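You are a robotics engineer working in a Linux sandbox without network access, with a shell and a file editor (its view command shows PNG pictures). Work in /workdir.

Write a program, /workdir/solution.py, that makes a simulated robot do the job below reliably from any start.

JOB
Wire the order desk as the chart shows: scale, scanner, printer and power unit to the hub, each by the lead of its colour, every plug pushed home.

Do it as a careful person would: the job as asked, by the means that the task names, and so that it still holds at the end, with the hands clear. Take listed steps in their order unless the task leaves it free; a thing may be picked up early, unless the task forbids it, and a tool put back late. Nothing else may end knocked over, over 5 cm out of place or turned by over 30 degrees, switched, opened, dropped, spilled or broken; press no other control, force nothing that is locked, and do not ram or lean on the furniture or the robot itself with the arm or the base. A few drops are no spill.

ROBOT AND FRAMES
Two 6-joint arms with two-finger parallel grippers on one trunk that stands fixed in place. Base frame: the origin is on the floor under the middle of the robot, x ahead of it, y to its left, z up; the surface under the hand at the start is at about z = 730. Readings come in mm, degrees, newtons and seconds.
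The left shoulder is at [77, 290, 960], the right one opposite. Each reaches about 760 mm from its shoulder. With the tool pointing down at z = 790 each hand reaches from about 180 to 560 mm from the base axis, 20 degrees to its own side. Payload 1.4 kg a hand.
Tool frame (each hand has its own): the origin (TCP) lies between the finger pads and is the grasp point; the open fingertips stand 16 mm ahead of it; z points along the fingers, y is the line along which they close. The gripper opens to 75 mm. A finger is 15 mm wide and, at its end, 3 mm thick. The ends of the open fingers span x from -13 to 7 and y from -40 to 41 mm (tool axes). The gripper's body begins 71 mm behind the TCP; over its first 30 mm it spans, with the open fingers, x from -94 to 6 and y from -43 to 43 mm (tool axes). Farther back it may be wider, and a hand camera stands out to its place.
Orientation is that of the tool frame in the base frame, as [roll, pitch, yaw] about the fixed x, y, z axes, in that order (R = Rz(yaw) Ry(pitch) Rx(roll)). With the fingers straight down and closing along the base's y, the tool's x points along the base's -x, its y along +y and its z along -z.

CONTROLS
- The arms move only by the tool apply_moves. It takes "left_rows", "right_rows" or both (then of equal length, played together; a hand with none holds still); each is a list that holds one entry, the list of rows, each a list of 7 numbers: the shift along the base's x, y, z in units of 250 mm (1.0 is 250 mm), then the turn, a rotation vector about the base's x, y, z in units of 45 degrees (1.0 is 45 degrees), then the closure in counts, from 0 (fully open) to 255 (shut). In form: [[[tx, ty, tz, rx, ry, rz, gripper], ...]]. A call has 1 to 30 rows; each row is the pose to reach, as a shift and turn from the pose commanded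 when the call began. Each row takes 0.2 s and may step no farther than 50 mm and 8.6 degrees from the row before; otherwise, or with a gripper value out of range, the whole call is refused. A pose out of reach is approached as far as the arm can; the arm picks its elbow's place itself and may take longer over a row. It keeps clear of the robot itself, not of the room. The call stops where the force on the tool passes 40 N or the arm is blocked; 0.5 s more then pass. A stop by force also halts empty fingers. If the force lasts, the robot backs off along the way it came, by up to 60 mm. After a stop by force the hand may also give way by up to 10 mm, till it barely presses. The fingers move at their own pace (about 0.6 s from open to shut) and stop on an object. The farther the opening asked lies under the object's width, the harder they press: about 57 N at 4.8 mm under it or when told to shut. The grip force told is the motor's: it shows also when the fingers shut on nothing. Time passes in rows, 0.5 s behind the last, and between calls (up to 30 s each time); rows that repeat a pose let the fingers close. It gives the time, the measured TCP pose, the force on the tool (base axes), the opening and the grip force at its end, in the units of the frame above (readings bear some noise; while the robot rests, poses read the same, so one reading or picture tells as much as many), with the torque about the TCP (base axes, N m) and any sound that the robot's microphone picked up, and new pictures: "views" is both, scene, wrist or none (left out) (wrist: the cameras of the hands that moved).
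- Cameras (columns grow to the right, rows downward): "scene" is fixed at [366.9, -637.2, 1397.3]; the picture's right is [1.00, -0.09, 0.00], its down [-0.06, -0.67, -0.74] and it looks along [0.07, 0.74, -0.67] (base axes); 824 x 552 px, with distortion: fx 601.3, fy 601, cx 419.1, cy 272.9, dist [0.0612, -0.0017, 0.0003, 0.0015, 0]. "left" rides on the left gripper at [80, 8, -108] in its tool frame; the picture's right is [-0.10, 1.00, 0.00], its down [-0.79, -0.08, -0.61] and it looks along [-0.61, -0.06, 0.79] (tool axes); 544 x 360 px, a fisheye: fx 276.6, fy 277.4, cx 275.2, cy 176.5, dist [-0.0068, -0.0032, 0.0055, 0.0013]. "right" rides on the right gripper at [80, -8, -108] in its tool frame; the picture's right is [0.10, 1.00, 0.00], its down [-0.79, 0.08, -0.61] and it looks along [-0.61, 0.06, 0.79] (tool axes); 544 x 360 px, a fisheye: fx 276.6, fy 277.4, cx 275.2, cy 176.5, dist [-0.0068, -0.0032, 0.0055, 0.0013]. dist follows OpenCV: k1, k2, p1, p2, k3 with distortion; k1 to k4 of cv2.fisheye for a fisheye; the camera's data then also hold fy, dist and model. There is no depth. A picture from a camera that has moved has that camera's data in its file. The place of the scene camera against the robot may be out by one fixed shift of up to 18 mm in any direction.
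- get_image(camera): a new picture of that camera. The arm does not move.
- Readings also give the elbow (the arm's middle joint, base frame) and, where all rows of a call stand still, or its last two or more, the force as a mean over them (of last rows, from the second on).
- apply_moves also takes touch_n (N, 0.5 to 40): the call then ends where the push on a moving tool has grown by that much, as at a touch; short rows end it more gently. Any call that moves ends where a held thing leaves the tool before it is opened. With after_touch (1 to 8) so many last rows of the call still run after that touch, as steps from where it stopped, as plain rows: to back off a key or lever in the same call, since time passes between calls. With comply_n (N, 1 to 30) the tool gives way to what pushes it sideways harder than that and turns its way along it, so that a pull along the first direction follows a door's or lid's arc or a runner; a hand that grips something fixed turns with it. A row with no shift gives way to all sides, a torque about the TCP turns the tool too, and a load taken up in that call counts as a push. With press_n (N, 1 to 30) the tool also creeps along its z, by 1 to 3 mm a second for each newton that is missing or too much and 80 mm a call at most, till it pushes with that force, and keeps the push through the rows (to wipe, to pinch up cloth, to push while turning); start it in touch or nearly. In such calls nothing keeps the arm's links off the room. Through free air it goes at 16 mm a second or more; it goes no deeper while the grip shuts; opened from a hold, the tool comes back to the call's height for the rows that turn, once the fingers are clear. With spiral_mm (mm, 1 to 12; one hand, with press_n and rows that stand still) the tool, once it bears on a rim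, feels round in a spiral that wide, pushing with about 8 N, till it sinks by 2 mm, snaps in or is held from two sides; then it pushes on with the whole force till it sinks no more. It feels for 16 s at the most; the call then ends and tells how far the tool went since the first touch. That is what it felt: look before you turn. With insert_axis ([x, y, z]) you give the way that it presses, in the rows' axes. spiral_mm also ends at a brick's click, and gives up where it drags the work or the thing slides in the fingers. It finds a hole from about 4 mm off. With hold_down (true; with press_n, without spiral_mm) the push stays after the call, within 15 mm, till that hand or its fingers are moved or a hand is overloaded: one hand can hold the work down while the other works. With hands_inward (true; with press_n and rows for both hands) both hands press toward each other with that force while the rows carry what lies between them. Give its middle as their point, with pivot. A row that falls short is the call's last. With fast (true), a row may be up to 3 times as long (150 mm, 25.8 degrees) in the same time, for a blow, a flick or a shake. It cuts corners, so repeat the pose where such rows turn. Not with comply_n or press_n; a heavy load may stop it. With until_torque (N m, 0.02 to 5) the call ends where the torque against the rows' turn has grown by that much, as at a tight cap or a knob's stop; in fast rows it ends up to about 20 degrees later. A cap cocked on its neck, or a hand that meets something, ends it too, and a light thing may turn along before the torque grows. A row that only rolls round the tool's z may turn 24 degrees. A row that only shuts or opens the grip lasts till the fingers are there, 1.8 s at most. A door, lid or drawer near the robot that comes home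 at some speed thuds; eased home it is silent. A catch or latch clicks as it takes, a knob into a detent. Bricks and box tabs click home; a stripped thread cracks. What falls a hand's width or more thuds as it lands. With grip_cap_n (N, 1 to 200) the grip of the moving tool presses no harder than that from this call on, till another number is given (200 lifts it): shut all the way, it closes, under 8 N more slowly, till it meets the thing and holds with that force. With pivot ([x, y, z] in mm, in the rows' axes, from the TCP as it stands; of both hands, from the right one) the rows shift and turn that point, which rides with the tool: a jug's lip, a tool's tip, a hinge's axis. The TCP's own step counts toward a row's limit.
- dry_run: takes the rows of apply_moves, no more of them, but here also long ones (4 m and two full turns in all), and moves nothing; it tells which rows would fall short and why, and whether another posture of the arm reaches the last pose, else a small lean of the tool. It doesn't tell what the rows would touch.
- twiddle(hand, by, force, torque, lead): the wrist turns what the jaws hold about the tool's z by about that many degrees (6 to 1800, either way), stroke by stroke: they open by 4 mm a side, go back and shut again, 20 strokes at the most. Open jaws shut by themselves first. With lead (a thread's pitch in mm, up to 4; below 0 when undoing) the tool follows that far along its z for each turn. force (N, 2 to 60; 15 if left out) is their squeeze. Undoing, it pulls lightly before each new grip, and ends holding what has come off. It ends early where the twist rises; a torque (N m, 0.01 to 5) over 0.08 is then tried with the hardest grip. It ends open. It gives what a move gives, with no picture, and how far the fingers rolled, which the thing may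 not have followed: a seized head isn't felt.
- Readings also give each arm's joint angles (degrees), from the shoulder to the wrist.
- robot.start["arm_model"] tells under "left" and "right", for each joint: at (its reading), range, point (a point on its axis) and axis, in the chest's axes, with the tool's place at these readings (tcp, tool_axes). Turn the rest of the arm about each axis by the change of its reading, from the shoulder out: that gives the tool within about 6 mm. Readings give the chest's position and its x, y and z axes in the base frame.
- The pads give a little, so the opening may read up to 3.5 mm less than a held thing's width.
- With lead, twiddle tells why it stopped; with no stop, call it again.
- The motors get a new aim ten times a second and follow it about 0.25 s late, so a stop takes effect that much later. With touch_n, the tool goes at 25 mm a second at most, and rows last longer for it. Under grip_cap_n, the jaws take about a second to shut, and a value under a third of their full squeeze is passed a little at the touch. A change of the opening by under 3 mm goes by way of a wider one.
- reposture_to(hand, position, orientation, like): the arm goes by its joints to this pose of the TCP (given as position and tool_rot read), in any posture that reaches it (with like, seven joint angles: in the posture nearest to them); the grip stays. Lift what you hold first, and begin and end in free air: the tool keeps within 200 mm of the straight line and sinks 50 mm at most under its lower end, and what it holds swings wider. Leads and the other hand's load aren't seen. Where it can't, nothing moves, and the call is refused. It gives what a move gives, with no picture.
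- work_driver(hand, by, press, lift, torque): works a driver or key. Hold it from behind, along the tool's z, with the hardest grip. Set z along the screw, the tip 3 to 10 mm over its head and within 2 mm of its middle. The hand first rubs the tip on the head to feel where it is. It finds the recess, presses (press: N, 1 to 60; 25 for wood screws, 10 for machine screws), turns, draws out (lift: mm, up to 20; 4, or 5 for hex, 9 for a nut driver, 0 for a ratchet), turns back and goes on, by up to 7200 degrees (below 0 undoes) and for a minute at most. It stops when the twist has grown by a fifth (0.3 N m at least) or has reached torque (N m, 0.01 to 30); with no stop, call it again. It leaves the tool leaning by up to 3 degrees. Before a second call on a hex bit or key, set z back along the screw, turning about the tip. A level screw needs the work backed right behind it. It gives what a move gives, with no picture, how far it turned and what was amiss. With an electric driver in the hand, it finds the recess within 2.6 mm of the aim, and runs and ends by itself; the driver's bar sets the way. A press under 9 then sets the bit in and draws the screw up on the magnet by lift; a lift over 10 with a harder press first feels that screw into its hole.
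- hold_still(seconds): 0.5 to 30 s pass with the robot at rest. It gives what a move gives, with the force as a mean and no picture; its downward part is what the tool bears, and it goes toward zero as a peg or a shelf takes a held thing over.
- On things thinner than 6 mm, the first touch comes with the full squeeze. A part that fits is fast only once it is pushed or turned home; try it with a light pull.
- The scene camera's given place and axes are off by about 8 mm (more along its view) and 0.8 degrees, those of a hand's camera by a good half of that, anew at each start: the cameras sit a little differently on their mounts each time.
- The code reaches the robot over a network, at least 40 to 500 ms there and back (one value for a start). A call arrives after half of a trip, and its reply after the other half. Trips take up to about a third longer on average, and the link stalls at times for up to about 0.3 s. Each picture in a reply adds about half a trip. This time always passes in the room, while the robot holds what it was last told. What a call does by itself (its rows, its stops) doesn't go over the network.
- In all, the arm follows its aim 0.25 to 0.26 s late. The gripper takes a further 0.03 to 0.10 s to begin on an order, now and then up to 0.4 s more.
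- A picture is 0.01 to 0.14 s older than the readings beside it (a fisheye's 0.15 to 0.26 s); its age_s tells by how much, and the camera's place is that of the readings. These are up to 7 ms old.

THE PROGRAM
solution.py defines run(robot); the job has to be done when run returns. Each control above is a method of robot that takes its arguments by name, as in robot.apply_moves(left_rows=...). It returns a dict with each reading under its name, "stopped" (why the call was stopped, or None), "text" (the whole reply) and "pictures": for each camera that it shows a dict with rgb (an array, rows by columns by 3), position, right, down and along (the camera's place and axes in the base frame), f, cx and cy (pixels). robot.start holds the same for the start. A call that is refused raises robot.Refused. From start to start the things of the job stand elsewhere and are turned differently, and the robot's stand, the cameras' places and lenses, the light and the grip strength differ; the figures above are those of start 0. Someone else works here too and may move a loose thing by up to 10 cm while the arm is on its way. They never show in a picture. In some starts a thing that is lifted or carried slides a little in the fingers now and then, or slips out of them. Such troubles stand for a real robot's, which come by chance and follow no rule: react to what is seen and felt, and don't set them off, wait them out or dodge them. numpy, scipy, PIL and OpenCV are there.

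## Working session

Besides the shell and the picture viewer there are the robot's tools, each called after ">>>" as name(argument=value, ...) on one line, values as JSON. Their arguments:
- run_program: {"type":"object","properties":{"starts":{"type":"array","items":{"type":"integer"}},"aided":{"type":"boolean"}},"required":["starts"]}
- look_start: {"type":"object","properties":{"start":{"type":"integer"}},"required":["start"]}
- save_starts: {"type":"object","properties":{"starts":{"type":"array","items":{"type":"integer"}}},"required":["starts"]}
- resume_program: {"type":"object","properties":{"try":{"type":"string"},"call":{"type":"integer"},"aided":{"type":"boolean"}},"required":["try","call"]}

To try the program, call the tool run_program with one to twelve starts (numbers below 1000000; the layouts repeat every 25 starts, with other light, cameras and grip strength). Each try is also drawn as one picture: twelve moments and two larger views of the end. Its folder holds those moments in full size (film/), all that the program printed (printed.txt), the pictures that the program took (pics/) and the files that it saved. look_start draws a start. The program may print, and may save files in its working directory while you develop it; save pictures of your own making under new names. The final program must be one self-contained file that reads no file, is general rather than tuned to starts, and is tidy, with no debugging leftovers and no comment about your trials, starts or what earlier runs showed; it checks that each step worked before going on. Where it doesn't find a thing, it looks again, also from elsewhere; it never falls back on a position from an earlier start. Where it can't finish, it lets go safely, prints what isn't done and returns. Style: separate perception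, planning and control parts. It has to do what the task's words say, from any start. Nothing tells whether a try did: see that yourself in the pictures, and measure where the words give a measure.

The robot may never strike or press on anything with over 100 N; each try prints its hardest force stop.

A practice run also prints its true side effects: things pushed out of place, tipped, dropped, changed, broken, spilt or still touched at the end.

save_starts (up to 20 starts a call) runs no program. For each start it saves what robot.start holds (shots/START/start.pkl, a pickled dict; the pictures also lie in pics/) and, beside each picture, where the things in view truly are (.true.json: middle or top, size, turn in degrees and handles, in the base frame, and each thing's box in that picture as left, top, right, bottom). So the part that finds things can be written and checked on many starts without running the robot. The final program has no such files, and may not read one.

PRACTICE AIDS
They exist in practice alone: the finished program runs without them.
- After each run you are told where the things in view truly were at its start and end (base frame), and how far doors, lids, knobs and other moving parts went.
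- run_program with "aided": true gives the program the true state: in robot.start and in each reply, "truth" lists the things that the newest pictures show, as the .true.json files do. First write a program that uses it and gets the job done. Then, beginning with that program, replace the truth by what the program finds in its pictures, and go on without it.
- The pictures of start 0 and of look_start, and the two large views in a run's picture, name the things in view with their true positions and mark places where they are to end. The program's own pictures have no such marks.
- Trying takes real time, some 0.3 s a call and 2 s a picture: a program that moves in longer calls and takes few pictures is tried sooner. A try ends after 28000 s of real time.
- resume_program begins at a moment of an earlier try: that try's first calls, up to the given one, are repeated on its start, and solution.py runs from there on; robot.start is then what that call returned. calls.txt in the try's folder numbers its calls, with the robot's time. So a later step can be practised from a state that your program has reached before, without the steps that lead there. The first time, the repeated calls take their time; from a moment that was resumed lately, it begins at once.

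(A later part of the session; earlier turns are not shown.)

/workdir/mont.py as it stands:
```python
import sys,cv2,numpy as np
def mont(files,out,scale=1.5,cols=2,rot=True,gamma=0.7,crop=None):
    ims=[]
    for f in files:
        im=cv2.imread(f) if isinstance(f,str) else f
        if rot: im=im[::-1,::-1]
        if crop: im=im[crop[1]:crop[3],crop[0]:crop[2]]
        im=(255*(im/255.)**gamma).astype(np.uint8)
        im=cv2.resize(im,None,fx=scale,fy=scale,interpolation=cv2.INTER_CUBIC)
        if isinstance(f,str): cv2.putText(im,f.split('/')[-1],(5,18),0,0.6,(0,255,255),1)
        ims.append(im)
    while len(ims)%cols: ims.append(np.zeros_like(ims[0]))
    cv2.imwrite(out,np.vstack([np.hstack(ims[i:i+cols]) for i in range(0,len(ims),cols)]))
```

```bash
cd /workdir && cat src/g_plugs.py src/h_find.py src/i_plan.py
```

```text
# ======================================================================================
# Perception: plugs
# ======================================================================================

def contrast(view, colour):
    """A picture in which a lead of this colour is brighter than anything round it."""
    tints(view)
    r, g, b = np.moveaxis(view.balanced, -1, 0)
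    mixes = {"red": lambda: r - (g + b) / 2, "yellow": lambda: (r + g) / 2 - b,
             "blue": lambda: b - r, "white": lambda: np.minimum(np.minimum(r, g), b)}
    return np.ascontiguousarray(mixes[colour](), np.float32)


def outline(view, shape, pose, count=56):
    """Points of the body's silhouette: (points in the plug's frame, their pixels, outward normals)."""
    pixels = view.pixel(pose.out(shape.body))
    ring = cv2.convexHull(pixels.astype(np.float32), returnPoints=False).ravel()
    ring = np.r_[ring, ring[0]]
    run = np.r_[0, np.cumsum(np.linalg.norm(np.diff(pixels[ring], axis=0), axis=1))]
    at = (np.arange(count) + 0.5) * run[-1] / count
    points = np.stack([np.interp(at, run, axis) for axis in shape.body[ring].T], 1)
    ahead, behind = (np.stack([np.interp((at + d) % run[-1], run, axis) for axis in pixels[ring].T], 1) for d in (1, -1))
    normals = unit(ahead - behind)[:, ::-1] * [1, -1]
    pixels = view.pixel(pose.out(points))
    normals *= np.sign(((pixels - pixels.mean(0)) * normals).sum())
    boot = cv2.convexHull(view.pixel(pose.out(np.vstack([shape.boot, shape.tail]))).astype(np.float32))
    free = np.array([cv2.pointPolygonTest(boot, (float(x), float(y)), True) < -1.5 for x, y in pixels + normals])
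    return points[free], pixels[free], normals[free]


def find_edges(view, image, shape, pose, reach, held):
    """Where the silhouette is seen: (points in the plug's frame, seen pixels, normals), and the share seen."""
    points, pixels, normals = outline(view, shape, pose)
    usable = view.lens.holds(pixels, reach + 2)
    if not held:
        usable &= sample(view.hidden.astype(np.float32), pixels[None])[0] == 0
    points, pixels, normals = points[usable], pixels[usable], normals[usable]
    if len(points) < 8:
        return None, 0.0
    steps = np.arange(-reach - 2, reach + 2.01, 0.25)
    along = normals[:, ::-1] * [1, -1]
    profiles = sum(sample(image, pixels[:, None] + normals[:, None] * steps[:, None] + along[:, None] * side)
                   for side in (-1, 0, 1)) / 3
    fall = -ndimage.gaussian_filter1d(profiles, 3.0, axis=1, order=1)[:, 7:-7] * 4
    steps = steps[7:-7]
    best = np.argmax(fall * np.exp(-0.5 * (steps / (1.2 * reach)) ** 2), axis=1)
    rows = np.arange(len(best))
    for _ in range(4):
        best = np.clip(best, 1, len(steps) - 2)
        best += np.argmax(np.stack([fall[rows, best + d] for d in (-1, 0, 1)]), 0) - 1
    inner = (best > 0) & (best < len(steps) - 1)
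    best = np.clip(best, 1, len(steps) - 2)
    before, peak, after = (fall[rows, best + d] for d in (-1, 0, 1))
    offsets = steps[best] + 0.125 * np.clip((after - before) / np.maximum(2 * peak - before - after, 1e-9), -1, 1)
    strong = inner & (peak > max(0.12 * np.percentile(peak, 75), 0.02))
    return (points[strong], (pixels + normals * offsets[:, None])[strong], normals[strong]), len(points)


def fit_plug(views, colour, shape, guess, doubt, held=False, reaches=(6, 3, 2)):
    """Fits a plug's pose to its silhouette in pictures.

    `doubt` is the spread of the guess in the plug's own axes: three turns about the middle of its
    body, three shifts. Returns the pose and the share of the silhouette that agrees with it.
    """
    middle = np.array([-shape.length / 2, 0, 0])
    images = [contrast(view, colour) for view in views]
    information = np.diag(1 / np.asarray(doubt, float) ** 2)
    x, share = np.zeros(6), 0.0

    def posed(x):
        return guess @ Pose().nudged(x, middle)

    for reach in reaches:
        found = [(view, *find_edges(view, image, shape, posed(x), reach, held)) for view, image in zip(views, images)]
        found = [entry for entry in found if entry[1] is not None and len(entry[1][0])]
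        if not found:
            return guess, 0.0

        def misses(x):
            pose = posed(x)
            return np.concatenate([((view.pixel(pose.out(points)) - pixels) * normals).sum(1)
                                   for view, (points, pixels, normals), _ in found])[:, None] / 0.5

        x, _ = least_squares(misses, x, information, np.zeros(6), 4, 0.7 * reach)
        share = (np.abs(misses(x)) < 1.6).sum() / sum(entry[2] for entry in found)
    return posed(x), float(share)


@dataclass(eq=False)
class Plug:
    """A plug as seen: `score` tells how well (0 to 1), `grain` how finely (mm to the pixel)."""
    colour: str
    shape: Shape
    pose: Pose
    score: float
    grain: float

    @property
    def middle(self):
        return self.pose.out([-self.shape.length / 2, 0, 0])


def lying(shape, middle, yaw):
    """Pose of a plug that lies on the desk with the middle of its body over a point."""
    R = heading(yaw)
    return Pose(R, np.array([middle[0], middle[1], DESK_Z + shape.height / 2 + 0.4]) + R[:, 0] * shape.length / 2)


def draw_boxes(canvas, view, boxes):
    """Fills what convex things (given by their corners) hide of a picture."""
    for corners in boxes:
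        inner = np.linspace(0, 1, 5)[:, None, None, None]
        points = view.camera.into((corners[:, None] * inner + corners[None] * (1 - inner)).reshape(-1, 3))
        points = points[points[:, 2] > 0.25 * np.linalg.norm(points, axis=1)]
        if len(points) > 3:
            fill_hull(canvas, view.lens.pixel(points))


def covers(view, desk):
    """For each colour, how much of each pixel its lead covers; and which pixels show the bare desk or leads."""
    blocked = view.hidden.astype(np.uint8)
    draw_boxes(blocked, view, desk.boxes())
    rays = view.lens.rays @ view.camera.R.T
    ground = view.camera.p + rays * ((DESK_Z - view.camera.p[2]) / np.minimum(rays[..., 2], -1e-3))[..., None]
    local = desk.pose("bank").into(ground)
    clear = (blocked == 0) & (local[..., 0] > -300) & (local[..., 0] < 90) & (np.abs(local[..., 1] - 30) < 480)
    found, coloured = {}, np.zeros_like(clear)
    for colour in ("red", "yellow", "blue"):
        tinted = (cv2.GaussianBlur(tints(view)[colour], (0, 0), 0.8) > 0.17) & clear
        strength = contrast(view, colour)
        full = cv2.dilate(cv2.GaussianBlur(strength, (0, 0), 1.0), np.ones((9, 9)))
        found[colour] = np.clip((strength / np.maximum(full, 0.25) - 0.2) / 0.45, 0, 1) * tinted
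        coloured |= tinted
    pale = cv2.GaussianBlur(contrast(view, "white"), (0, 0), 0.6)
    bare = clear & ~ndimage.binary_dilation(coloured, iterations=3) & (pale > 0.5)
    for _ in range(3):
        plain = cv2.GaussianBlur(pale * bare, (0, 0), 12) / (cv2.GaussianBlur(bare.astype(np.float32), (0, 0), 12) + 1e-4)
        strength = pale / np.maximum(plain, 0.5) - 1
        bare &= ~ndimage.binary_dilation(strength > 0.15, iterations=2)
    full = cv2.dilate(strength * clear, np.ones((9, 9)))
    found["white"] = np.clip((strength / np.maximum(full, 0.4) - 0.2) / 0.4, 0, 1) * (clear & ~coloured)
    for port in filter(desk.knows, desk.seated):
        mask = np.zeros_like(blocked)
        fill_hull(mask, view.pixel(desk.socket(port).out(port.shape.body * [1.1, 1.3, 1.3])))
        found[port.colour][mask > 0] = 0
    return {colour: cover.astype(np.float32) for colour, cover in found.items()}, clear


def from_above(view, image, low, size, grain=1.0, z=DESK_Z + 5.0):
    """A picture laid out on a level: rows run along x, columns along y, from the corner `low`."""
    x, y = np.meshgrid(*(low[k] + grain * np.arange(size[k]) for k in (0, 1)), indexing="ij")
    return sample(image, view.pixel(np.stack([x, y, np.full_like(x, z)], -1)))


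def plug_stencil(shape, yaw, ray, half=36):
    """Weights that score a lying plug's look from above along a ray: its parts count for, their surround against."""
    pose = lying(shape, (0, 0), yaw)
    parts = []
    for points in (shape.body, np.vstack([shape.boot, shape.tail]), shape.tail * [-1, 1, 1] - [shape.length, 0, 0]):
        points = pose.out(points)
        flat = points[:, :2] + ray[:2] * ((DESK_Z + 5.0 - points[:, 2]) / ray[2])[:, None]
        canvas = np.zeros((2 * half + 1,) * 2, np.uint8)
        fill_hull(canvas, flat[:, ::-1] + half)
        parts.append(canvas)
    body, tail, nose = parts
    disc = cv2.getStructuringElement(cv2.MORPH_ELLIPSE, (9, 9))
    surround = cv2.dilate(body, disc) & ~body & ~cv2.dilate(tail, disc[2:7, 2:7]) & 1
    tail = tail & ~body & 1
    return sum(weight * part.astype(np.float32) / max(int(part.sum()), 1)
               for weight, part in ((0.8, body), (0.2, tail), (-0.8, surround), (-0.2, nose)))


def find_plugs(view, cover, colour, shapes):
    """The lying plugs of one colour in a picture. For each place, every shape that may lie there."""
    low = view.camera.p[:2] - 400
    top = from_above(view, cover, low, (800, 800))
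    thick = cv2.GaussianBlur(top, (0, 0), 4.0)
    peaks = np.argwhere((thick == cv2.dilate(thick, np.ones((25, 25)))) & (thick > 0.5))
    top = np.pad(top, 48)
    plugs, tried = [], []
    for row, column in peaks[np.argsort(-thick[tuple(peaks.T)])]:
        spot = np.array([low[0] + row, low[1] + column, DESK_Z + 5.0])
        ray = spot - view.camera.p
        grain = ray @ ray / -ray[2] / view.lens.f[0]
        if grain > 2.3 or len(tried) > 7 or any(np.linalg.norm(other - spot) < 10 for other in tried):
            continue
        tried.append(spot)
        window = top[row:row + 97, column:column + 97]
        for shape in shapes:
            def match(yaw):
                scores = cv2.matchTemplate(window, plug_stencil(shape, yaw, ray), cv2.TM_CCORR)
                return scores.max(), yaw, np.unravel_index(np.argmax(scores), scores.shape)

            _, yaw, _ = max(map(match, range(-180, 180, 15)))
            score, yaw, at = max(map(match, range(yaw - 9, yaw + 10, 3)))
            if score > 0.45:
                pose = lying(shape, spot[:2] + at - 12, yaw)
                pose, share = fit_plug([view], colour, shape, pose, (3, 1.5, 6, 3, 3, 0.3), reaches=(3, 2))
                plugs.append(Plug(colour, shape, pose, 0.5 * (score + share), grain))
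    return [plug for plug in plugs if plug.score > 0.55]


class Sighting:
    """What one picture shows of the leads that lie on the desk."""

    def __init__(self, view, desk, colours=tuple(WIRING)):
        self.view = view
        self.covers, self.clear = covers(view, desk)
        self.plugs = []
        for colour in colours:
            shapes = {port.shape for port in PORTS if port.colour == colour and port not in desk.seated}
            self.plugs += find_plugs(view, self.covers[colour], colour, shapes) if shapes else []


def loose_plugs(sightings, ports):
    """The plugs for these ports, as {port: plug}. Of two like plugs the left one is for the left port."""
    chosen = {}
    for colour in WIRING:
        wanted = [port for port in ports if port.colour == colour]
        seen = [plug for sighting in sightings for plug in sighting.plugs if plug.colour == colour]
        options = [[None] + [plug for plug in seen if plug.shape is port.shape] for port in wanted]
        best, pick = 0.0, ()
        for plugs in itertools.product(*options):
            found = [plug for plug in plugs if plug is not None]
            if len(found) == 2 and np.linalg.norm(found[0].middle - found[1].middle) < 18:
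                continue
            merit = sum(plug.score - 0.08 * plug.grain - 0.4 for plug in found)
            if merit > best:
                best, pick = merit, plugs
        if len(pick) == 2 and wanted[0].shape is wanted[1].shape and None not in pick:
            pick = sorted(pick, key=lambda plug: -plug.middle[1])
        chosen.update({port: plug for port, plug in zip(wanted, pick) if plug is not None})
    return chosen


def lead_at(sightings, points, plug):
    """How much of a lead, other than this plug, lies at each of some points (0 to 1; 0.2 where unseen)."""
    amount = np.full(len(points), 0.2)
    for sighting in sorted(sightings, key=lambda sighting: -np.linalg.norm(sighting.view.camera.p - points[0])):
        view = sighting.view
        pixels = view.pixel(points)[None]
        own = np.zeros(view.hidden.shape, np.uint8)
        draw_plug(own, view, plug.shape, plug.pose)
        own = cv2.dilate(own, np.ones((5, 5), np.uint8))
        cover = sum(cover * (1 - own if colour == plug.colour else 1) for colour, cover in sighting.covers.items())
        seen = sample(sighting.clear.astype(np.float32), pixels)[0] > 0.9
        amount[seen] = np.minimum(sample(cover, pixels)[0], 1)[seen]
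    return amount


# ======================================================================================
# Planning
# ======================================================================================

FINGERS_DOWN = np.diag([-1.0, 1.0, -1.0])
FINGER_ROOM = 12.0
TRAVEL_Z = DESK_Z + 80.0
NEAREST_CAMERA_X = 184.0


def facing(point, yaw, tilt):
    """Tool pose with the fingers swung forward from straight down by `tilt`, the camera behind them."""
    return Pose(heading(yaw, tilt) @ FINGERS_DOWN, point)


def grip_on(shape, tilt, back):
    """The tool's pose in a plug's frame: `back` behind its shoulder, the fingertips level with its underside."""
    lowest = 6 * np.sin(np.radians(tilt)) + 16 * np.cos(np.radians(tilt))
    return facing([-back, 0, lowest - shape.height / 2 - 0.4], 0, tilt)


def level(plug):
    """The pose that a plug would have lying flat on the desk where it is."""
    return lying(plug.shape, plug.middle, yaw_of(plug.pose.R[:, 0]))


@dataclass
class Step:
    """Take a plug with one hand, then plug it in; or, where a spot is given, lay it down there."""
    port: Port
    plug: Plug
    side: str
    grip: Pose
    cost: float
    spot: Pose = None

    @property
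    def key(self):
        return self.port, self.side, self.spot is None


class Planner:
    def __init__(self, desk, linkages):
        self.desk, self.linkages = desk, linkages

    def room(self, tool, gap):
        return self.desk.clearance(tool.out(hand_points(gap)))

    def strain(self, side, tool):
        """From 0 for a pose that an arm takes with ease to 1 at a joint's end; infinite out of reach."""
        linkage = self.linkages[side]
        angles = linkage.solve(tool, linkage.at)
        spare = np.minimum(angles - linkage.range[:, 0], linkage.range[:, 1] - angles).min()
        if (spare < 6 or np.abs(linkage.pose(angles).step_to(tool)).max() > 0.5
                or tool.out([80, 0, -108])[0] < NEAREST_CAMERA_X):
            return np.inf
        return max(0.0, 1 - spare / 35)

    def route(self, start, goal, gap, carried=0.0):
        """Waypoints to a goal: up, across clear of the devices and of the plugs in them, and down."""
        points = np.vstack([hand_points(gap), goal.into(goal.p + [carried, 0, -11])])
        for back in range(0, 160, 10):
            ends = [Pose(pose.R, [min(pose.p[0], max(start.p[0], goal.p[0]) - back), pose.p[1], max(pose.p[2], TRAVEL_Z)])
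                    for pose in (start, goal)]
            if all(self.desk.clearance(pose.out(points)) > 16 for pose in [ends[0]] + between(*ends, 15, 10)):
                break
        rise = Pose(start.R, [start.p[0] - min(start.p[0] - ends[0].p[0], 25), *ends[0].p[1:]])
        return [rise, *ends, goal]

    def grips_for(self, port):
        """Grips with which a plug can go home, each with a cost for how near the hand comes to a device."""
        grips = []
        for tilt, back in ((42, 23), (46, 25), (50, 27)):
            grip = grip_on(port.shape, tilt, back)
            room = self.room(self.desk.socket(port) @ grip, port.shape.width + 4)
            grips.append((grip, max(0.0, 4 - room) + 0.05 * (tilt - 42)))
        least = min(cost for _, cost in grips)
        return [(grip, cost - least) for grip, cost in grips if cost < least + 1.5]

    def clutter(self, sightings, plug, grip):
        """A cost for the leads that lie where the fingertips come down, or across the plug."""
        half = plug.shape.width / 2
        foot = grip.out([6, 0, 16])[0]
        beside = [(foot + x, sign * (half + y), 2.5 - plug.shape.height / 2) for sign in (-1, 1)
                  for x in np.arange(-7, 11, 2.0) for y in np.arange(1, FINGER_ROOM / 2 + 5, 1.5)]
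        across = [(x, y, plug.shape.height / 2 + 2) for x in np.arange(-30, 4, 2.0) for y in (-3, 0, 3)]
        amount = lead_at(sightings, level(plug).out(beside + across), plug)
        return 25 * amount[:len(beside)].mean() + 20 * amount[len(beside):].mean()

    def in_the_way(self, port, plugs):
        """How much the lead that hangs from this port would lie over other leads' loose plugs."""
        socket = self.desk.socket(port)
        offsets = [socket.into(plug.middle) for plug in plugs.values() if plug.colour != port.colour]
        return sum(np.exp(-(y / 30) ** 2) * np.clip(2 + x / 80, 0, 1) for x, y, _ in offsets)

    def spot_for(self, sightings, plug, port, side, grip):
        """A free place in front of a port where a plug can be laid down in line with it, or None."""
        socket, best = self.desk.socket(port), (np.inf, None)
        next_grip = self.grips_for(port)[0][0]
        for back, aside in itertools.product((60, 80, 100), (0, -25, 25, -50, 50, -75, 75)):
            spot = lying(plug.shape, socket.out([-back, aside, 0]), yaw_of(socket.R[:, 0]))
            patch = [(x, y, -3) for x in range(-45, 16, 3) for y in range(-18, 19, 3)]
            cost = 20 * lead_at(sightings, spot.out(patch), plug).mean() + abs(aside) / 100 + abs(back - 80) / 100
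            if cost < best[0] and self.room(spot @ grip, 30) > 6:
                cost += self.strain(side, spot @ grip) + min(self.strain(other, spot @ next_grip) for other in self.linkages)
                best = min(best, (cost, spot), key=lambda entry: entry[0])
        return best[1]

    def steps(self, sightings, plugs, failures):
        """What can be done next, the most promising first."""
        steps = []
        middle = self.desk.pose("bank").p[1] / 2
        for port, plug in plugs.items():
            if not self.desk.knows(port):
                continue
            socket, pose = self.desk.socket(port), level(plug)
            cost = (1.5 * self.in_the_way(port, plugs) + abs(wrap(yaw_of(pose.R[:, 0]) - yaw_of(socket.R[:, 0]))) / 60
                    + 4 * max(0.0, 0.8 - plug.score) - any(other.colour == port.colour for other in self.desk.seated))
            for side, sign in (("left", 1), ("right", -1)):
                far = max(0.0, sign * (middle - socket.p[1])) / 60
                grips = [(grip, extra + far + 2 * self.strain(side, socket @ grip), False) for grip, extra in self.grips_for(port)]
                grips += [(grip_on(plug.shape, tilt, back), 4.0 + abs(tilt - 20) / 40, True)
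                          for tilt, back in ((-10, 6), (5, 9), (20, 14), (35, 19))]
                for grip, extra, relay in grips:
                    extra += 2 * self.strain(side, pose @ grip)
                    if np.isfinite(extra) and self.room(pose @ grip, plug.shape.width + FINGER_ROOM) > 4:
                        step = Step(port, plug, side, grip, cost + extra + self.clutter(sightings, plug, grip), pose if relay else None)
                        step.cost += 2.5 * failures[step.key]
                        steps.append(step)
        for step in sorted(steps, key=lambda step: step.cost):
            if step.spot is not None:
                step.spot = self.spot_for(sightings, step.plug, step.port, step.side, step.grip)
                if step.spot is None:
                    continue
            yield step


class Search:
    """Where across a socket's mouth the way in may be, after the places that were tried in vain."""

    def __init__(self):
        line = np.arange(-6, 6.01, 0.2)
        self.places = np.stack(np.meshgrid(line, line, indexing="ij"), -1)
        distance = np.linalg.norm(self.places / [0.8, 1.0], axis=-1)
        self.belief = np.exp(-0.5 * distance ** 2) + 0.02 * np.exp(-0.5 * (distance / 2.2) ** 2)

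    def _catch(self, place):
        return 0.85 / (1 + (np.linalg.norm(self.places - place, axis=-1) / 0.85) ** 6)

    def best(self):
        return self.places[np.unravel_index(np.argmax(cv2.GaussianBlur(self.belief, (0, 0), 3.0)), self.belief.shape)]

    def promise(self, place):
        """The chance at a place, against that at the best one."""
        return (self.belief * self._catch(place)).sum() / (self.belief * self._catch(self.best())).sum()

    def rule_out(self, place):
        self.belief *= 1 - self._catch(place)
```

```bash
cd /workdir && cat src/k_hand.py src/l_job.py
```

```text
# ======================================================================================
# Control: one arm
# ======================================================================================

def counts_for(gap):
    return float(np.clip(255.0 * (1 - gap / 75.0), 0, 255))


class Hand:
    """One arm with its gripper and camera. Its methods take and give true poses, not read ones."""

    def __init__(self, robot, side):
        self.robot, self.side = robot, side
        self.sign = 1 if side == "left" else -1
        self.linkage = Linkage(robot.start, side)
        picture = robot.start["pictures"][side]
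        self.lens = Lens(picture)
        self._note(robot.start)
        self.aim = self.goal = self.read
        self.free_moves = 0
        self.counts = 0.0
        self.error = np.zeros(6)
        self.fixed_at = None
        self.nominal_mount = self.mount = self.read.inv @ read_camera(picture)
        self.mount_steps = []
        self.load = None
        self.snapped = False

    def _note(self, reply):
        self.reply = reply
        self.read = read_tool(reply, self.side)
        self.angles = self.linkage.solve(self.read, np.array(reply[self.side + "_joint angles"])[Linkage.JOINTS])
        self.gap = reply[self.side + "_finger_gap"]
        self.snapped = getattr(self, "snapped", False) or "snap" in reply.get("text", "").partition("heard:")[2]

    @property
    def tool(self):
        return self.read.nudged(self.error)

    @property
    def target(self):
        """Where the tool was last told to be."""
        return self.goal.nudged(self.error)

    def as_read(self, pose):
        return pose.nudged(-self.error)

    def _rows(self, aims):
        rows = [[*map(float, step[3:] / 250), *map(float, step[:3] / 45), self.counts] for step in map(self.aim.step_to, aims)]
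        return {self.side + "_rows": [rows]}

    def can_reach(self, poses):
        return "fall short" not in self.robot.dry_run(**self._rows(map(self.as_read, poses)))["text"]

    def _play(self, aims, **options):
        """Sends aims as rows, with rows between those that lie far apart. Returns why the arm stopped."""
        aims = [pose for start, end in zip([self.aim] + aims, aims) for pose in between(start, end, 48, 8.3)]
        for first in range(0, len(aims), 30):
            part = aims[first:first + 30]
            self._note(self.robot.apply_moves(**self._rows(part), **options))
            self.aim = part[-1]
            if self.reply["stopped"]:
                self.aim, self.goal, self.free_moves = self.read, self.read, 0
                break
        return self.reply["stopped"]

    def follow(self, poses, forces=None, point=None, **options):
        """Goes through poses, one a row, leading each joint by its dead band and by what the forces need."""
        angles, aims = self.angles, []
        lead = np.zeros(6)
        for index, pose in enumerate(poses):
            self.goal = self.as_read(pose)
            before, angles = angles, self.linkage.solve(self.goal, angles)
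            lead = np.clip(lead + (angles - before) * 6, -1, 1)
            aim = angles + lead * Linkage.DEAD_BAND
            if forces is not None:
                aim = aim + self.linkage.wind_up(angles, forces[index], self.linkage.pose(angles).out(point))
            aims.append(self.goal @ self.linkage.pose(angles).inv @ self.linkage.pose(aim))
        return self._play(aims, **options)

    def move(self, *waypoints, pace=40.0, rest=0, free=True, **options):
        """Goes along straight lines; `pace` is in mm a row. A free move also teaches where the aim truly is."""
        poses = [self.target]
        for waypoint in waypoints:
            if waypoint is waypoints[-1] or np.abs(poses[-1].step_to(waypoint)).max() > 1:
                poses += between(poses[-1], waypoint, pace, 7.0)
        stopped = self.follow(poses[1:] + poses[-1:] * rest, **options)
        miss = self.goal.step_to(self.read)
        if free and not stopped and np.linalg.norm(miss[3:]) < 10:
            self.free_moves += 1
            self.aim = self.aim.nudged(miss * max(0.8 / self.free_moves, 0.2))
        return stopped

    def shift(self, by, **options):
        return self.move(self.target.shifted(by), **options)

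    def grip(self, gap, **options):
        self.counts = counts_for(gap)
        return self._play([self.aim], **options)

    def picture(self):
        view = View(self.lens, self.robot.get_image(camera=self.side)["pictures"][self.side], self.tool, self.gap)
        if self.gap > 45:
            mount = fit_mount([view], self.nominal_mount) if len(self.mount_steps) < 7 else None
            if mount is not None:
                self.mount_steps.append(self.nominal_mount.step_to(mount))
                self.mount = self.nominal_mount.nudged(np.median(self.mount_steps, axis=0))
        view.camera = self.tool @ self.mount
        hidden = hidden_by_hand(self.lens, self.mount, self.gap).astype(np.uint8)
        if self.load is not None:
            draw_plug(hidden, view, self.load.shape, self.tool @ self.load.pose)
        view.hidden = view.covered = hidden > 0
        return view

    def look(self, desk):
        """A picture, placed by the fronts in it; that also renews the arm's error."""
        view = self.picture()
        near = self.fixed_at is not None and np.abs(self.fixed_at.step_to(self.read) / [1, 1, 1, 8, 8, 8]).max() < 12
        doubt = (0.7, 2.0) if near else (2.5, 3.0)
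        desk.locate(view, doubt)
        desk.discover(view, doubt)
        if view.located:
            self.error = self.read.step_to(view.camera @ self.mount.inv)
            self.fixed_at = self.read
        note_look(self, view, desk)
        return view


# ======================================================================================
# Control: the job
# ======================================================================================

class Setback(Exception):
    """A step did not work out; the job goes on with a fresh look."""


class Insertion:
    """Brings the plug in a hand home: touches till the tip finds the way in, then pushes till it snaps."""

    FLEX = 0.26
    TRY_FORCE, HOME_FORCE = 5.0, 14.0

    def __init__(self, hand, socket):
        self.hand, self.socket = hand, socket
        self.force = 0.0

    @property
    def tip(self):
        """The plug's tip in the socket's frame, allowing for how the arm bends under its push."""
        load = self.hand.load
        return (self.socket.inv @ self.hand.tool @ load.pose).out([load.shape.tip - self.FLEX * self.force, 0, 0])

    def tool_for(self, depth, across=(0.0, 0.0)):
        load = self.hand.load
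        return self.socket @ Pose(None, [depth - load.shape.tip, *across]) @ load.pose.inv

    def _run(self, poses, forces):
        point = self.hand.load.pose.out([self.hand.load.shape.tip, 0, 0])
        stopped = self.hand.follow(poses, [self.socket.R @ (force * np.array([1.0, 0, 0]) if np.isscalar(force) else force)
                                           for force in forces], point)
        self.force = 0.0 if stopped else float(np.ravel(forces[-1])[0])

    def push(self, *forces):
        tip = self.tip
        self._run([self.tool_for(tip[0] + 1, tip[1:] * (self.force < 1))] * len(forces), forces)

    def relax(self):
        if self.force:
            self.push(*(self.force * share for share in (0.6, 0.3, 0.1, 0.0)))

    def touch(self, across):
        """Backs off the face, if it is on it, and comes in lightly."""
        depths = [-3, -4, -4, -2.5, -1, 0.3, 1.6, 3]
        easing = [0.5 * self.force, 0.0] if self.force else []
        self._run([self.hand.target] * len(easing) + [self.tool_for(depth, across) for depth in depths],
                  easing + [0.0] * len(depths))

    def find_way(self, search, touches):
        correction = -0.6 * self.tip[1:]
        for _ in range(touches):
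            wanted = search.best()
            self.touch(wanted + correction)
            touched = self.tip
            correction = np.clip(correction + 0.5 * (wanted - touched[1:]), -6, 6)
            note("  touch", wanted, touched, "promise %.2f" % search.promise(touched[1:]))
            if search.promise(touched[1:]) > 0.15 or touched[0] > 1.2:
                self.push(2.0, 3.5, self.TRY_FORCE, self.TRY_FORCE)
                note("   try", self.tip)
                if self.tip[0] > 3.0 or self.tip[0] - touched[0] > 2.0:
                    if self.drive_home():
                        note("ENTERED", self.hand.side, self.hand.load.shape.name, touched)
                        return True
                    self.hand.move(self.tool_for(-8, touched[1:]), pace=3, free=False)
                search.rule_out(touched[1:])
        self.relax()
        return False

    def drive_home(self):
        self.hand.snapped = False
        self.push(7.0, 9.0, 10.5, 12.0, 13.0, self.HOME_FORCE)
        note("   home", self.tip, self.hand.snapped)
        if not self.hand.snapped and self.tip[0] > 2.5:
            rocking = [np.array([self.HOME_FORCE, y, z]) for y, z in ((1.5, 0), (0, 1.5), (-1.5, 0), (0, -1.5))]
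            self.push(8.0, 12.0, *rocking, self.HOME_FORCE + 1.5, self.HOME_FORCE + 1.5)
            note("   rock", self.tip, self.hand.snapped)
        self.relax()
        note("   relaxed", self.tip)
        return self.hand.snapped


class Job:
    STATIONS = (("left", 110), ("left", 300), ("right", -70), ("right", -260))
    OTHER_STATIONS = (("left", 20), ("left", 200), ("left", 390), ("right", 30), ("right", -170), ("right", -350))
    MOST_STEPS = 40

    def __init__(self, robot):
        self.hands = {side: Hand(robot, side) for side in ("left", "right")}
        self.desk = Desk()
        self.planner = Planner(self.desk, {side: hand.linkage for side, hand in self.hands.items()})
        self.sightings = {}
        self.failures = Counter()

    @property
    def open_ports(self):
        return [port for port in PORTS if port not in self.desk.seated]

    # ---- moving about and looking

    def travel(self, hand, goal, **options):
        other = self.hands["right" if hand.side == "left" else "left"]
        limit = hand.sign * goal.p[1] - 300
        if hand.sign * other.target.p[1] > limit:
            other.move(facing([310, hand.sign * (limit - 50), max(other.target.p[2], DESK_Z + 140)], 0, 15))
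        carried = 40.0 if hand.load is not None else 0.0
        if hand.move(*self.planner.route(hand.target, goal, hand.gap, carried), rest=1, **options):
            raise Setback("the arm was stopped on its way")

    def look_from(self, station, back=150.0, tilt=18.0):
        hand, bank = self.hands[station[0]], self.desk.pose("bank")
        point = bank.out([-back, station[1], 140])
        hand.counts = counts_for(75)
        self.travel(hand, facing([max(point[0], 290), *point[1:]], 0, tilt))
        return hand.look(self.desk)

    def find_bank(self):
        for y, tilt, z in ((150, 0, 880), (120, 22, 870), (220, 30, 850), (120, 35, 830)):
            for hand in self.hands.values():
                hand.move(facing([290 + tilt, hand.sign * y, z], 0, tilt), rest=1)
                hand.look(self.desk)
            if "bank" in self.desk.names:
                return True
        return False

    def survey(self):
        """The loose plugs by port, from the usual stations, and from others while something is missing."""
        def found():
            return loose_plugs(self.sightings.values(), self.open_ports)

        def complete():
            return len(found()) == len(self.open_ports) and all(map(self.desk.knows, PORTS))

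        wanted = [self.desk.pose("bank").into(self.desk.socket(port).p)[1] for port in self.open_ports if self.desk.knows(port)]
        for station in self.STATIONS + self.OTHER_STATIONS:
            near = station in self.STATIONS and any(abs(y - station[1]) < 130 for y in wanted)
            if station not in self.sightings and (near or not complete()):
                if station in self.OTHER_STATIONS and not self.may_show_more(station, found()):
                    continue
                view = self.look_from(station) if station in self.STATIONS else self.look_from(station, 175, 10)
                self.sightings[station] = Sighting(view, self.desk)
        return found()

    def may_show_more(self, station, plugs):
        missing = [port for port in PORTS if not self.desk.knows(port) or (port in self.open_ports and port not in plugs)]
        return any((station[1] > -100) if port.colour in ("red", "yellow") else (station[1] < 100) for port in missing)

    def disturb(self, *points):
        """Forgets what was seen near the places where a lead has been moved."""
        sides = self.desk.pose("bank").into(np.array(points))[:, 1]
        self.sightings = {station: sighting for station, sighting in self.sightings.items()
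                          if not sides.min() - 260 < station[1] < sides.max() + 260}

    # ---- handling a plug

    def sight(self, hand, plug):
        """The plug again, from close by."""
        view = hand.look(self.desk)
        near = [other for other in Sighting(view, self.desk, [plug.colour]).plugs
                if np.linalg.norm(other.middle - plug.middle) < 30]
        note("  sight", [(other.shape.name, round(other.score, 2), other.middle - plug.middle) for other in near])
        best = max(near, key=lambda other: other.score + 0.08 * (other.shape is plug.shape), default=None)
        if best is None or best.shape is not plug.shape:
            raise Setback("the plug is not where it was seen")
        return best

    def fetch(self, hand, step):
        """Takes a plug from the desk and lifts it."""
        plug, opening = step.plug, step.plug.shape.width + FINGER_ROOM
        hand.counts = counts_for(opening)
        for attempt in range(3):
            grasp = level(plug) @ step.grip
            hover = grasp.shifted([0, 0, 38] - 6 * level(plug).R[:, 0])
            if not hand.can_reach([hover, grasp]) or self.planner.room(grasp, opening) < 2:
                raise Setback("the plug is out of reach")
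            if attempt == 0:
                self.travel(hand, hover)
            else:
                hand.move(hover, pace=15, rest=1)
            plug = self.sight(hand, plug)
            off = hand.tool.step_to((level(plug) @ step.grip).shifted([0, 0, 38]))
            if np.linalg.norm(off[:3]) < 9 and np.linalg.norm(off[3:]) < 16:
                break
        grasp = level(plug) @ step.grip
        hand.move(grasp.shifted([0, 0, 16]), pace=12)
        hand.move(grasp.shifted([0, 0, 6]), pace=5)
        hand.move(grasp.shifted([0, 0, 0.4]), pace=2, free=False)
        note("  down", level(plug).into(hand.tool.p) - step.grip.p, "pitch %.1f" % pitch_of(plug.pose.R[:, 0]))
        before = hand.tool
        hand.grip(0)
        in_hand = before.inv @ level(plug)
        squared = turn([0, turn_vector(step.grip.R @ in_hand.R)[1], 0])
        hand.load = Plug(plug.colour, plug.shape, Pose(step.grip.R.T @ squared, in_hand.p * [1, 0, 1]), 1.0, 0.0)
        self.check_load(hand, (0.5, 1.0, 1.0, 2.5, 0.8, 1.2), (6, 3, 2))
        hand.shift([0, 0, 20], pace=8)

    def check_load(self, hand, doubt=(0.4, 0.6, 0.4, 0.6, 0.3, 0.4), reaches=(3, 2)):
        """Looks, and renews the plug's place in the fingers. Returns the picture."""
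        load = hand.load
        if not -3.0 < hand.gap - load.shape.width < 1.5:
            raise Setback("the fingers do not hold the plug")
        view = hand.look(self.desk)
        tool = view.camera @ hand.mount.inv
        pose, share = fit_plug([view], load.colour, load.shape, tool @ load.pose, doubt, True, reaches)
        slipped, slipped_share = fit_plug([view], load.colour, load.shape, tool @ load.pose, (1, 8, 1, 4, 0.5, 4), True, (10, 6, 3, 2))
        note_load(hand, view, tool, pose, share, slipped, slipped_share)
        if slipped_share > share + 0.15:
            pose, share = slipped, slipped_share
        if share < 0.35:
            raise Setback("the plug is not seen in the fingers")
        load.pose = tool.inv @ pose
        return view

    def let_go(self, hand):
        width = hand.load.shape.width if hand.load is not None else hand.gap
        hand.grip(width + FINGER_ROOM)
        hand.load = None
        forward = unit(hand.tool.R[:, 2] * [1, 1, 0])
        hand.shift([0, 0, 34] - 22 * forward * (hand.tool.p[2] > DESK_Z + 30), pace=12, rest=1)

    def lay_down(self, hand, spot):
        tool = spot @ hand.load.pose.inv
        self.travel(hand, tool.shifted([0, 0, 20]), pace=25)
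        hand.look(self.desk)
        hand.move(tool.shifted([0, 0, 7]), pace=6)
        hand.move(tool.shifted([0, 0, 1]), pace=2, free=False)
        self.let_go(hand)

    def plug_in(self, hand, port):
        body = FRONTS[port.device].body
        if body != "bank":
            self.desk.loosen(body, 1.5, 0.7)
        self.travel(hand, Insertion(hand, self.desk.socket(port)).tool_for(-40, (0, 22)), pace=25)
        view = self.check_load(hand)
        if not view.located or (body != "bank" and view.good.get(port.device, 0) < 4):
            if body != "bank":
                self.desk.forget(body)
            raise Setback("the socket is not seen")
        search = Search()
        for _ in range(4):
            hand.move(Insertion(hand, self.desk.socket(port)).tool_for(-8), pace=10, rest=1)
            self.check_load(hand)
            insertion = Insertion(hand, self.desk.socket(port))
            note("  before", insertion.tip, "room %.1f" % self.planner.room(insertion.tool_for(port.shape.tip), hand.gap))
            if insertion.find_way(search, 6):
                note_home(self, hand, port)
                self.desk.seated.add(port)
                self.let_go(hand)
                note_seat(self, hand, port)
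                return
            if body != "bank":
                self.desk.loosen(body, 1.0, 0.5)
        hand.move(insertion.tool_for(-30), pace=8)
        raise Setback("the plug does not go in")

    def recover(self, hand, step):
        """After a setback: lays down what the hand holds, and gets clear."""
        if hand.load is not None and hand.gap > 3 and hand.tool.p[2] > DESK_Z + 30:
            spot = level(step.plug)
            if self.desk.knows(step.port):
                spot = self.planner.spot_for(self.sightings.values(), step.plug, step.port, hand.side, hand.load.pose.inv) or spot
            self.lay_down(hand, spot)
        elif hand.load is not None:
            self.let_go(hand)

    def carry_out(self, step):
        hand = self.hands[step.side]
        note_step(self, step)
        try:
            self.fetch(hand, step)
            if step.spot is None:
                self.plug_in(hand, step.port)
            else:
                self.lay_down(hand, step.spot)
                self.failures[step.key] += 1
        except Setback as setback:
            note("SETBACK", setback)
            self.failures[step.key] += 1
            self.recover(hand, step)
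        self.disturb(step.plug.middle, hand.tool.p)

    def run(self):
        if not self.find_bank():
            return
        for _ in range(self.MOST_STEPS):
            if not self.open_ports:
                break
            checkpoint(self)
            plugs = self.survey()
            note_plugs(self, plugs)
            step = next(self.planner.steps(list(self.sightings.values()), plugs, self.failures), None)
            if step is None:
                break
            self.carry_out(step)
        for station in self.STATIONS:
            note_all_seats(self, self.look_from(station))


def run(robot):
    robot = Spy(robot)
    job = Job(robot)
    job = resumed(job, robot)
    job.run()
    for port in job.open_ports:
        print(f"Not done: {port}.")
```

```bash
cd /workdir && cat rv.py && grep -E '^(STEP|SETBACK|ENTERED|HOME|SEAT |PLUGS)' runs/013_start14/log.txt | cut -c1-230
```

```text
"""replay helpers: looks of a run"""
import glob,pickle,json
_src=''.join(open(f).read() for f in sorted(glob.glob('/workdir/src/*.py')))
open('/tmp/all_src.py','w').write(_src)
exec(compile(_src,'/tmp/all_src.py','exec'))
np.set_printoptions(precision=2,suppress=True,linewidth=200)
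from mont import mont
SH={s.name:s for s in(USB_A,USB_C,JACK,BARREL,NETWORK)}
_L={}
class Run:
    def __init__(s,d):
        s.d=d='/workdir/runs/'+d;s.looks=pickle.load(open(d+'/looks.pkl','rb'))
        fs=[f for f in sorted(glob.glob(d+'/pics/*.png'),key=lambda f:int(f.split('/')[-1].split('_')[0])) if '/000_' not in f and 'scene' not in f]
        s.files=dict(zip([l['n'] for l in s.looks],fs));s.by={l['n']:l for l in s.looks}
        if len(fs)!=len(s.looks): print('count mismatch',d,len(fs),len(s.looks))
    def view(s,n):
        l=s.by[n];f=s.files[n];p=json.load(open(f[:-4]+'.json'));p=p.get('camera',p);p['rgb']=cv2.imread(f)[:,:,::-1].copy()
        k=(p['f'],p['cx'],p['cy'])
        if k not in _L:_L[k]=Lens(p)
        cam=Pose(*l['camera']);mount=Pose(*l['mount'])
        v=View(_L[k],p,cam@mount.inv,l['gap']);v.camera=cam;v.mount=mount;v.located=l['located'];v.l=l;v.n=n
        h=hidden_by_hand(v.lens,mount,v.gap).astype(np.uint8)
        v.load=l['load'] and Plug(l['load'][0],SH[l['load'][1]],Pose(*l['load'][2]),1,0)
        if v.load: draw_plug(h,v,v.load.shape,v.tool@v.load.pose)
        v.hidden=v.covered=h>0
        D=Desk();D.names=list(l['names']);D.places=l['places'].copy();D.covariance=l['cov'].copy();D.seated={PORTS[i] for i in l['seated']};v.desk=D
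        return v
TOT={47:USB_A,44:USB_C,52:JACK,48:BARREL,51:NETWORK}
def true_plugs(T):
    R=[]
    for t in T:
        if t['name'].endswith(' plug') and 'size' in t and int(max(t['size'])) in TOT:
            sh=TOT[int(max(t['size']))];H=heading(t['yaw']+90,90-t.get('tilt',90))
            R.append(Plug(t['name'][:-5],sh,Pose(H,np.array(t['centre'])+H[:,0]*(max(t['size'])/2-sh.tip)),1,0))
    return R
def crop(v,centre,half=(34,34),k=5,poses=(),gamma=.75,text=''):
    c=np.round(centre).astype(int);a=c-half
    M=np.array([[k,0,-a[0]*k],[0,k,-a[1]*k]],float)
    im=cv2.warpAffine((255*(np.clip(v.rgb,0,255)/255)**gamma).astype(np.uint8),M,(2*half[0]*k,2*half[1]*k),flags=cv2.INTER_CUBIC)[:,:,::-1].copy()
    for (sh,P),col in zip(poses,((0,255,0),(255,0,255),(255,255,0))):
        for px in outline(v,sh,P)[1]: cv2.circle(im,tuple(np.round((px-a)*k).astype(int)),1,col,-1)
    im=im[::-1,::-1].copy();cv2.putText(im,text or str(v.n),(4,14),0,.45,(0,255,255),1);return im
def grid(ims,cols,out='/workdir/v/a.png'):
    ims=list(ims)
    while len(ims)%cols: ims.append(np.zeros_like(ims[0]))
    cv2.imwrite(out,np.vstack([np.hstack(ims[i:i+cols]) for i in range(0,len(ims),cols)]))
PLUGS r/sca(392,76|-4|0.93) r/hub(387,5|-4|0.93) w/hub(391,-47|19|0.90) w/pow(416,-114|18|0.88) y/sca(375,311|6|0.93) y/hub(393,134|6|0.93) b/hub(425,-202|-17|0.92) b/pri(372,-369|-17|0.93) missing []
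STEP #23 t=38 real=60 red hub left tilt 46 cost 0.1 [387.   5. 735.] yaw -5 
ENTERED left USB-A [2.79 0.86 0.49]
HOME red hub left [ 0.06 -0.56  0.63] yaw -0.2 pitch 0.7 roll 0.5
SEAT r/hub [ 1.6 -0.2  0.4] 1.00
PLUGS r/sca(410,94|24|0.93) w/hub(391,-47|19|0.90) w/pow(415,-115|18|0.88) y/sca(375,310|6|0.92) y/hub(393,135|6|0.92) b/hub(426,-201|-17|0.93) b/pri(372,-369|-17|0.93) missing []
STEP #51 t=79 real=133 red scanner left tilt 50 cost -0.4 [411.  94. 736.] yaw 25 
ENTERED left jack [ 2.83 -0.81 -0.97]
HOME red scanner left [ 1.42 -1.34 -0.95] yaw -0.8 pitch -0.4 roll -0.0
SEAT r/sca [-0.  -0.2  0.7] 0.96
PLUGS w/hub(391,-47|19|0.89) w/pow(415,-115|19|0.89) y/sca(375,311|6|0.92) y/hub(394,135|6|0.92) b/hub(426,-201|-17|0.93) b/pri(372,-369|-17|0.93) missing []
STEP #80 t=118 real=209 white hub right tilt 42 cost 0.3 [391. -48. 736.] yaw 20 
ENTERED right barrel [ 4.04  0.54 -1.77]
HOME white hub right [3.23 0.25 0.19] yaw 0.1 pitch 0.9 roll 0.2
SEAT w/hub [ 2.1 -0.1  0.9] 0.87
PLUGS w/pow(442,-124|34|0.88) y/sca(375,311|6|0.92) y/hub(394,135|6|0.92) b/hub(425,-202|-17|0.92) b/pri(372,-369|-17|0.93) missing []
STEP #109 t=157 real=283 yellow hub right tilt 42 cost 0.1 [394. 136. 735.] yaw 7 
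SETBACK the plug is out of reach
PLUGS w/pow(442,-124|34|0.87) y/sca(375,310|6|0.92) y/hub(393,135|6|0.92) b/hub(425,-201|-17|0.92) b/pri(370,-369|-17|0.93) missing []
STEP #118 t=170 real=309 yellow hub left tilt 42 cost 0.2 [394. 136. 735.] yaw 7 
ENTERED left USB-A [2.02 0.41 0.18]
HOME yellow hub left [-0.29 -0.81  0.62] yaw -0.2 pitch 0.5 roll 0.6
SEAT y/hub [-3.7 -0.2  2.3] 0.77
PLUGS w/pow(442,-124|34|0.87) y/sca(373,264|64|0.93) b/hub(425,-201|-17|0.92) b/pri(370,-369|-17|0.93) missing []
STEP #148 t=210 real=392 yellow scale left tilt 42 cost 0.3 [373. 265. 734.] yaw 65 
ENTERED left USB-C [ 2.01  0.29 -0.12]
HOME yellow scale left [ 1.78 -0.48 -0.27] yaw -0.1 pitch 0.4 roll 0.1
SEAT y/sca [ 3.5 -0.5 -0.5] 0.98
PLUGS w/pow(442,-124|34|0.87) b/hub(425,-201|-17|0.92) b/pri(370,-369|-17|0.93) missing []
STEP #170 t=241 real=456 blue hub right tilt 42 cost 0.4 [ 426. -202.  736.] yaw -17 
ENTERED right network [ 1.49 -0.67  0.69]
HOME blue hub right [-1.71 -0.24  0.69] yaw 0.1 pitch -0.4 roll -0.1
SEAT b/hub [-2.  -0.4  1.5] 0.98
PLUGS w/pow(448,-124|36|0.88) b/pri(374,-356|-55|0.94) missing []
STEP #203 t=287 real=542 blue printer right tilt 42 cost 0.0 [ 375. -357.  736.] yaw -56 
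ENTERED right network [ 0.78 -0.89 -1.28]
HOME blue printer right [-1.24 -0.21  0.14] yaw -0.0 pitch -0.7 roll 0.5
SEAT b/pri [-0.1 -0.3  0.8] 0.86
PLUGS w/pow(449,-125|37|0.88) missing []
STEP #228 t=321 real=608 white power right tilt 42 cost 3.0 [ 449. -125.  736.] yaw 37 
SETBACK the plug is not seen in the fingers
PLUGS w/pow(447,-92|14|0.89) missing []
STEP #265 t=374 real=715 white power right tilt 42 cost 1.7 [448. -92. 736.] yaw 14 
SETBACK the plug does not go in
PLUGS w/pow(422,-157|6|0.88) missing []
STEP #413 t=639 real=1190 white power right tilt 20 cost 3.1 [ 422. -158.  736.] yaw 6 RELAY [ 396. -193.  736.]
PLUGS w/pow(402,-176|3|0.90) missing []
STEP #436 t=668 real=1237 white power left tilt 50 cost 3.5 [ 402. -177.  736.] yaw 3 
SETBACK the plug is out of reach
PLUGS w/pow(402,-176|3|0.90) missing []
STEP #445 t=679 real=1254 white power left tilt 35 cost 4.1 [ 402. -177.  736.] yaw 3 RELAY [ 416. -168.  736.]
SETBACK the plug is out of reach
PLUGS w/pow(402,-176|2|0.90) missing []
STEP #454 t=690 real=1272 white power right tilt 42 cost 4.3 [ 403. -177.  736.] yaw 3 
ENTERED right barrel [ 2.73 -0.12 -0.19]
HOME white power right [4.42 0.41 0.07] yaw -0.1 pitch 0.5 roll 0.4
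SEAT w/pow [3.  0.1 0.6] 0.89
```

```bash
cd /workdir && grep -E '^(STEP|SETBACK|ENTERED|HOME|SEAT )' runs/013_start0/log.txt | cut -c1-200 | head -70; ls runs/013_start0 | head -30
```

```text
STEP #17 t=26 real=44 white hub right tilt 42 cost 0.1 [492.  58. 736.] yaw -8 
SETBACK the plug is out of reach
STEP #28 t=44 real=71 blue printer right tilt 42 cost 0.2 [ 439. -283.  736.] yaw -10 
ENTERED right network [ 2.04 -0.55  0.91]
HOME blue printer right [-0.01 -0.29  0.25] yaw -0.0 pitch -1.5 roll 0.5
SEAT b/pri [ 0.2 -0.4  1. ] 0.88
STEP #54 t=86 real=145 red hub left tilt 46 cost 0.2 [427.  95. 735.] yaw -13 
ENTERED left USB-A [1.91 0.25 1.04]
HOME red hub left [-1.19 -0.2   0.76] yaw -0.3 pitch 0.7 roll 0.6
SEAT r/hub [-0.7 -0.2  1.3] 0.94
STEP #82 t=128 real=222 red scanner left tilt 50 cost -0.7 [470. 186. 736.] yaw 15 
ENTERED left jack [ 1.42 -0.11 -1.1 ]
HOME red scanner left [-0.71 -0.35 -0.01] yaw -0.1 pitch -0.2 roll -0.3
SEAT r/sca [ 0.6 -0.1  1. ] 0.98
STEP #110 t=171 real=309 yellow scale left tilt 42 cost 0.3 [499. 416. 734.] yaw -2 
SETBACK the arm was stopped on its way
STEP #132 t=203 real=368 blue hub left tilt 42 cost 0.5 [ 466. -101.  736.] yaw -42 
ENTERED left network [2.21 0.09 0.6 ]
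HOME blue hub left [-0.83 -0.04  0.73] yaw 0.0 pitch -0.6 roll 0.1
SEAT b/hub [-2.4 -0.3  2.1] 0.92
STEP #165 t=255 real=462 white power right tilt 42 cost 0.1 [480. -14. 736.] yaw -8 
ENTERED right barrel [ 2.62 -1.82  1.53]
HOME white power right [3.86 0.28 0.04] yaw 0.1 pitch -0.1 roll 0.4
SEAT w/pow [ 4.  -0.   0.2] 0.87
STEP #192 t=295 real=536 yellow scale left tilt 42 cost 2.5 [499. 290. 734.] yaw 17 
SETBACK the plug does not go in
STEP #248 t=371 real=694 yellow hub right tilt 50 cost 3.5 [490. 222. 735.] yaw 76 
SETBACK the plug is not where it was seen
STEP #259 t=392 real=724 white hub left tilt 42 cost 3.6 [492.  50. 736.] yaw 32 
SETBACK the plug is out of reach
STEP #267 t=404 real=742 yellow hub left tilt 46 cost 3.4 [490. 222. 735.] yaw 76 
SETBACK the plug is out of reach
STEP #278 t=423 real=767 yellow scale left tilt 20 cost 4.1 [504. 265. 734.] yaw 14 RELAY [514. 268. 735.]
STEP #299 t=452 real=811 yellow scale left tilt 42 cost 5.0 [501. 267. 734.] yaw 15 
SETBACK the arm was stopped on its way
STEP #319 t=480 real=859 yellow hub right tilt 50 cost 5.8 [490. 222. 735.] yaw 76 
SETBACK the plug is not where it was seen
STEP #330 t=502 real=889 white hub right tilt 42 cost 5.7 [492.  50. 736.] yaw 32 
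SETBACK the plug is not where it was seen
STEP #339 t=516 real=909 white hub left tilt 42 cost 5.1 [493.  50. 736.] yaw 33 
SETBACK the plug is out of reach
STEP #347 t=529 real=926 white hub left tilt 35 cost 5.7 [492.  49. 736.] yaw 33 RELAY [469. -19. 736.]
SETBACK the plug is out of reach
STEP #355 t=541 real=942 white hub right tilt 35 cost 5.2 [492.  50. 736.] yaw 33 RELAY [469. -19. 736.]
SETBACK the fingers do not hold the plug
STEP #370 t=564 real=979 white hub right tilt 42 cost 4.7 [492.  50. 736.] yaw 34 
SETBACK the plug is not where it was seen
STEP #380 t=580 real=998 white hub left tilt 42 cost 5.6 [492.  50. 736.] yaw 34 
SETBACK the plug is out of reach
STEP #388 t=592 real=1014 yellow hub left tilt 46 cost 6.0 [490. 222. 735.] yaw 76 
SETBACK the plug is not where it was seen
STEP #398 t=611 real=1038 white hub left tilt 35 cost 6.5 [492.  50. 736.] yaw 34 RELAY [469. -19. 736.]
SETBACK the plug is out of reach
STEP #406 t=623 real=1054 yellow hub left tilt 20 cost 6.5 [490. 222. 735.] yaw 76 RELAY [467.  73. 735.]
SETBACK the fingers do not hold the plug
STEP #423 t=650 real=1084 white hub right tilt 35 cost 6.5 [492.  50. 736.] yaw 34 RELAY [469. -19. 736.]
STEP #444 t=681 real=1140 yellow scale left tilt 20 cost 6.5 [504. 265. 734.] yaw 14 RELAY [514. 268. 735.]
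STEP #465 t=711 real=1185 white hub right tilt 42 cost 6.8 [459. -12. 736.] yaw 20 
SETBACK the plug is out of reach
STEP #475 t=725 real=1204 yellow scale left tilt 42 cost 7.5 [503. 266. 734.] yaw 14 
SETBACK the plug does not go in
STEP #531 t=800 real=1351 yellow hub right tilt 50 cost 7.4 [490. 221. 735.] yaw 74 
SETBACK the plug is not where it was seen
STEP #542 t=822 real=1381 yellow hub left tilt 46 cost 7.5 [490. 221. 735.] yaw 74 
SETBACK the plug is out of reach
STEP #553 t=840 real=1407 white hub left tilt 42 cost 7.5 [459. -12. 736.] yaw 20 
SETBACK the plug is out of reach
STEP #561 t=853 real=1425 yellow hub left tilt 20 cost 7.9 [490. 221. 735.] yaw 74 RELAY [467.  73. 735.]
SETBACK the fingers do not hold the plug
STEP #578 t=881 real=1459 white hub left tilt 20 cost 8.3 [460. -12. 736.] yaw 20 RELAY [469. -19. 736.]
calls.txt
ck_104.pkl
ck_127.pkl
ck_158.pkl
ck_186.pkl
ck_22.pkl
ck_243.pkl
ck_252.pkl
ck_260.pkl
ck_272.pkl
ck_294.pkl
ck_315.pkl
ck_323.pkl
ck_333.pkl
ck_340.pkl
ck_348.pkl
ck_364.pkl
ck_374.pkl
ck_381.pkl
ck_392.pkl
ck_399.pkl
ck_416.pkl
ck_438.pkl
ck_460.pkl
ck_469.pkl
ck_50.pkl
ck_526.pkl
ck_535.pkl
ck_547.pkl
ck_554.pkl
```

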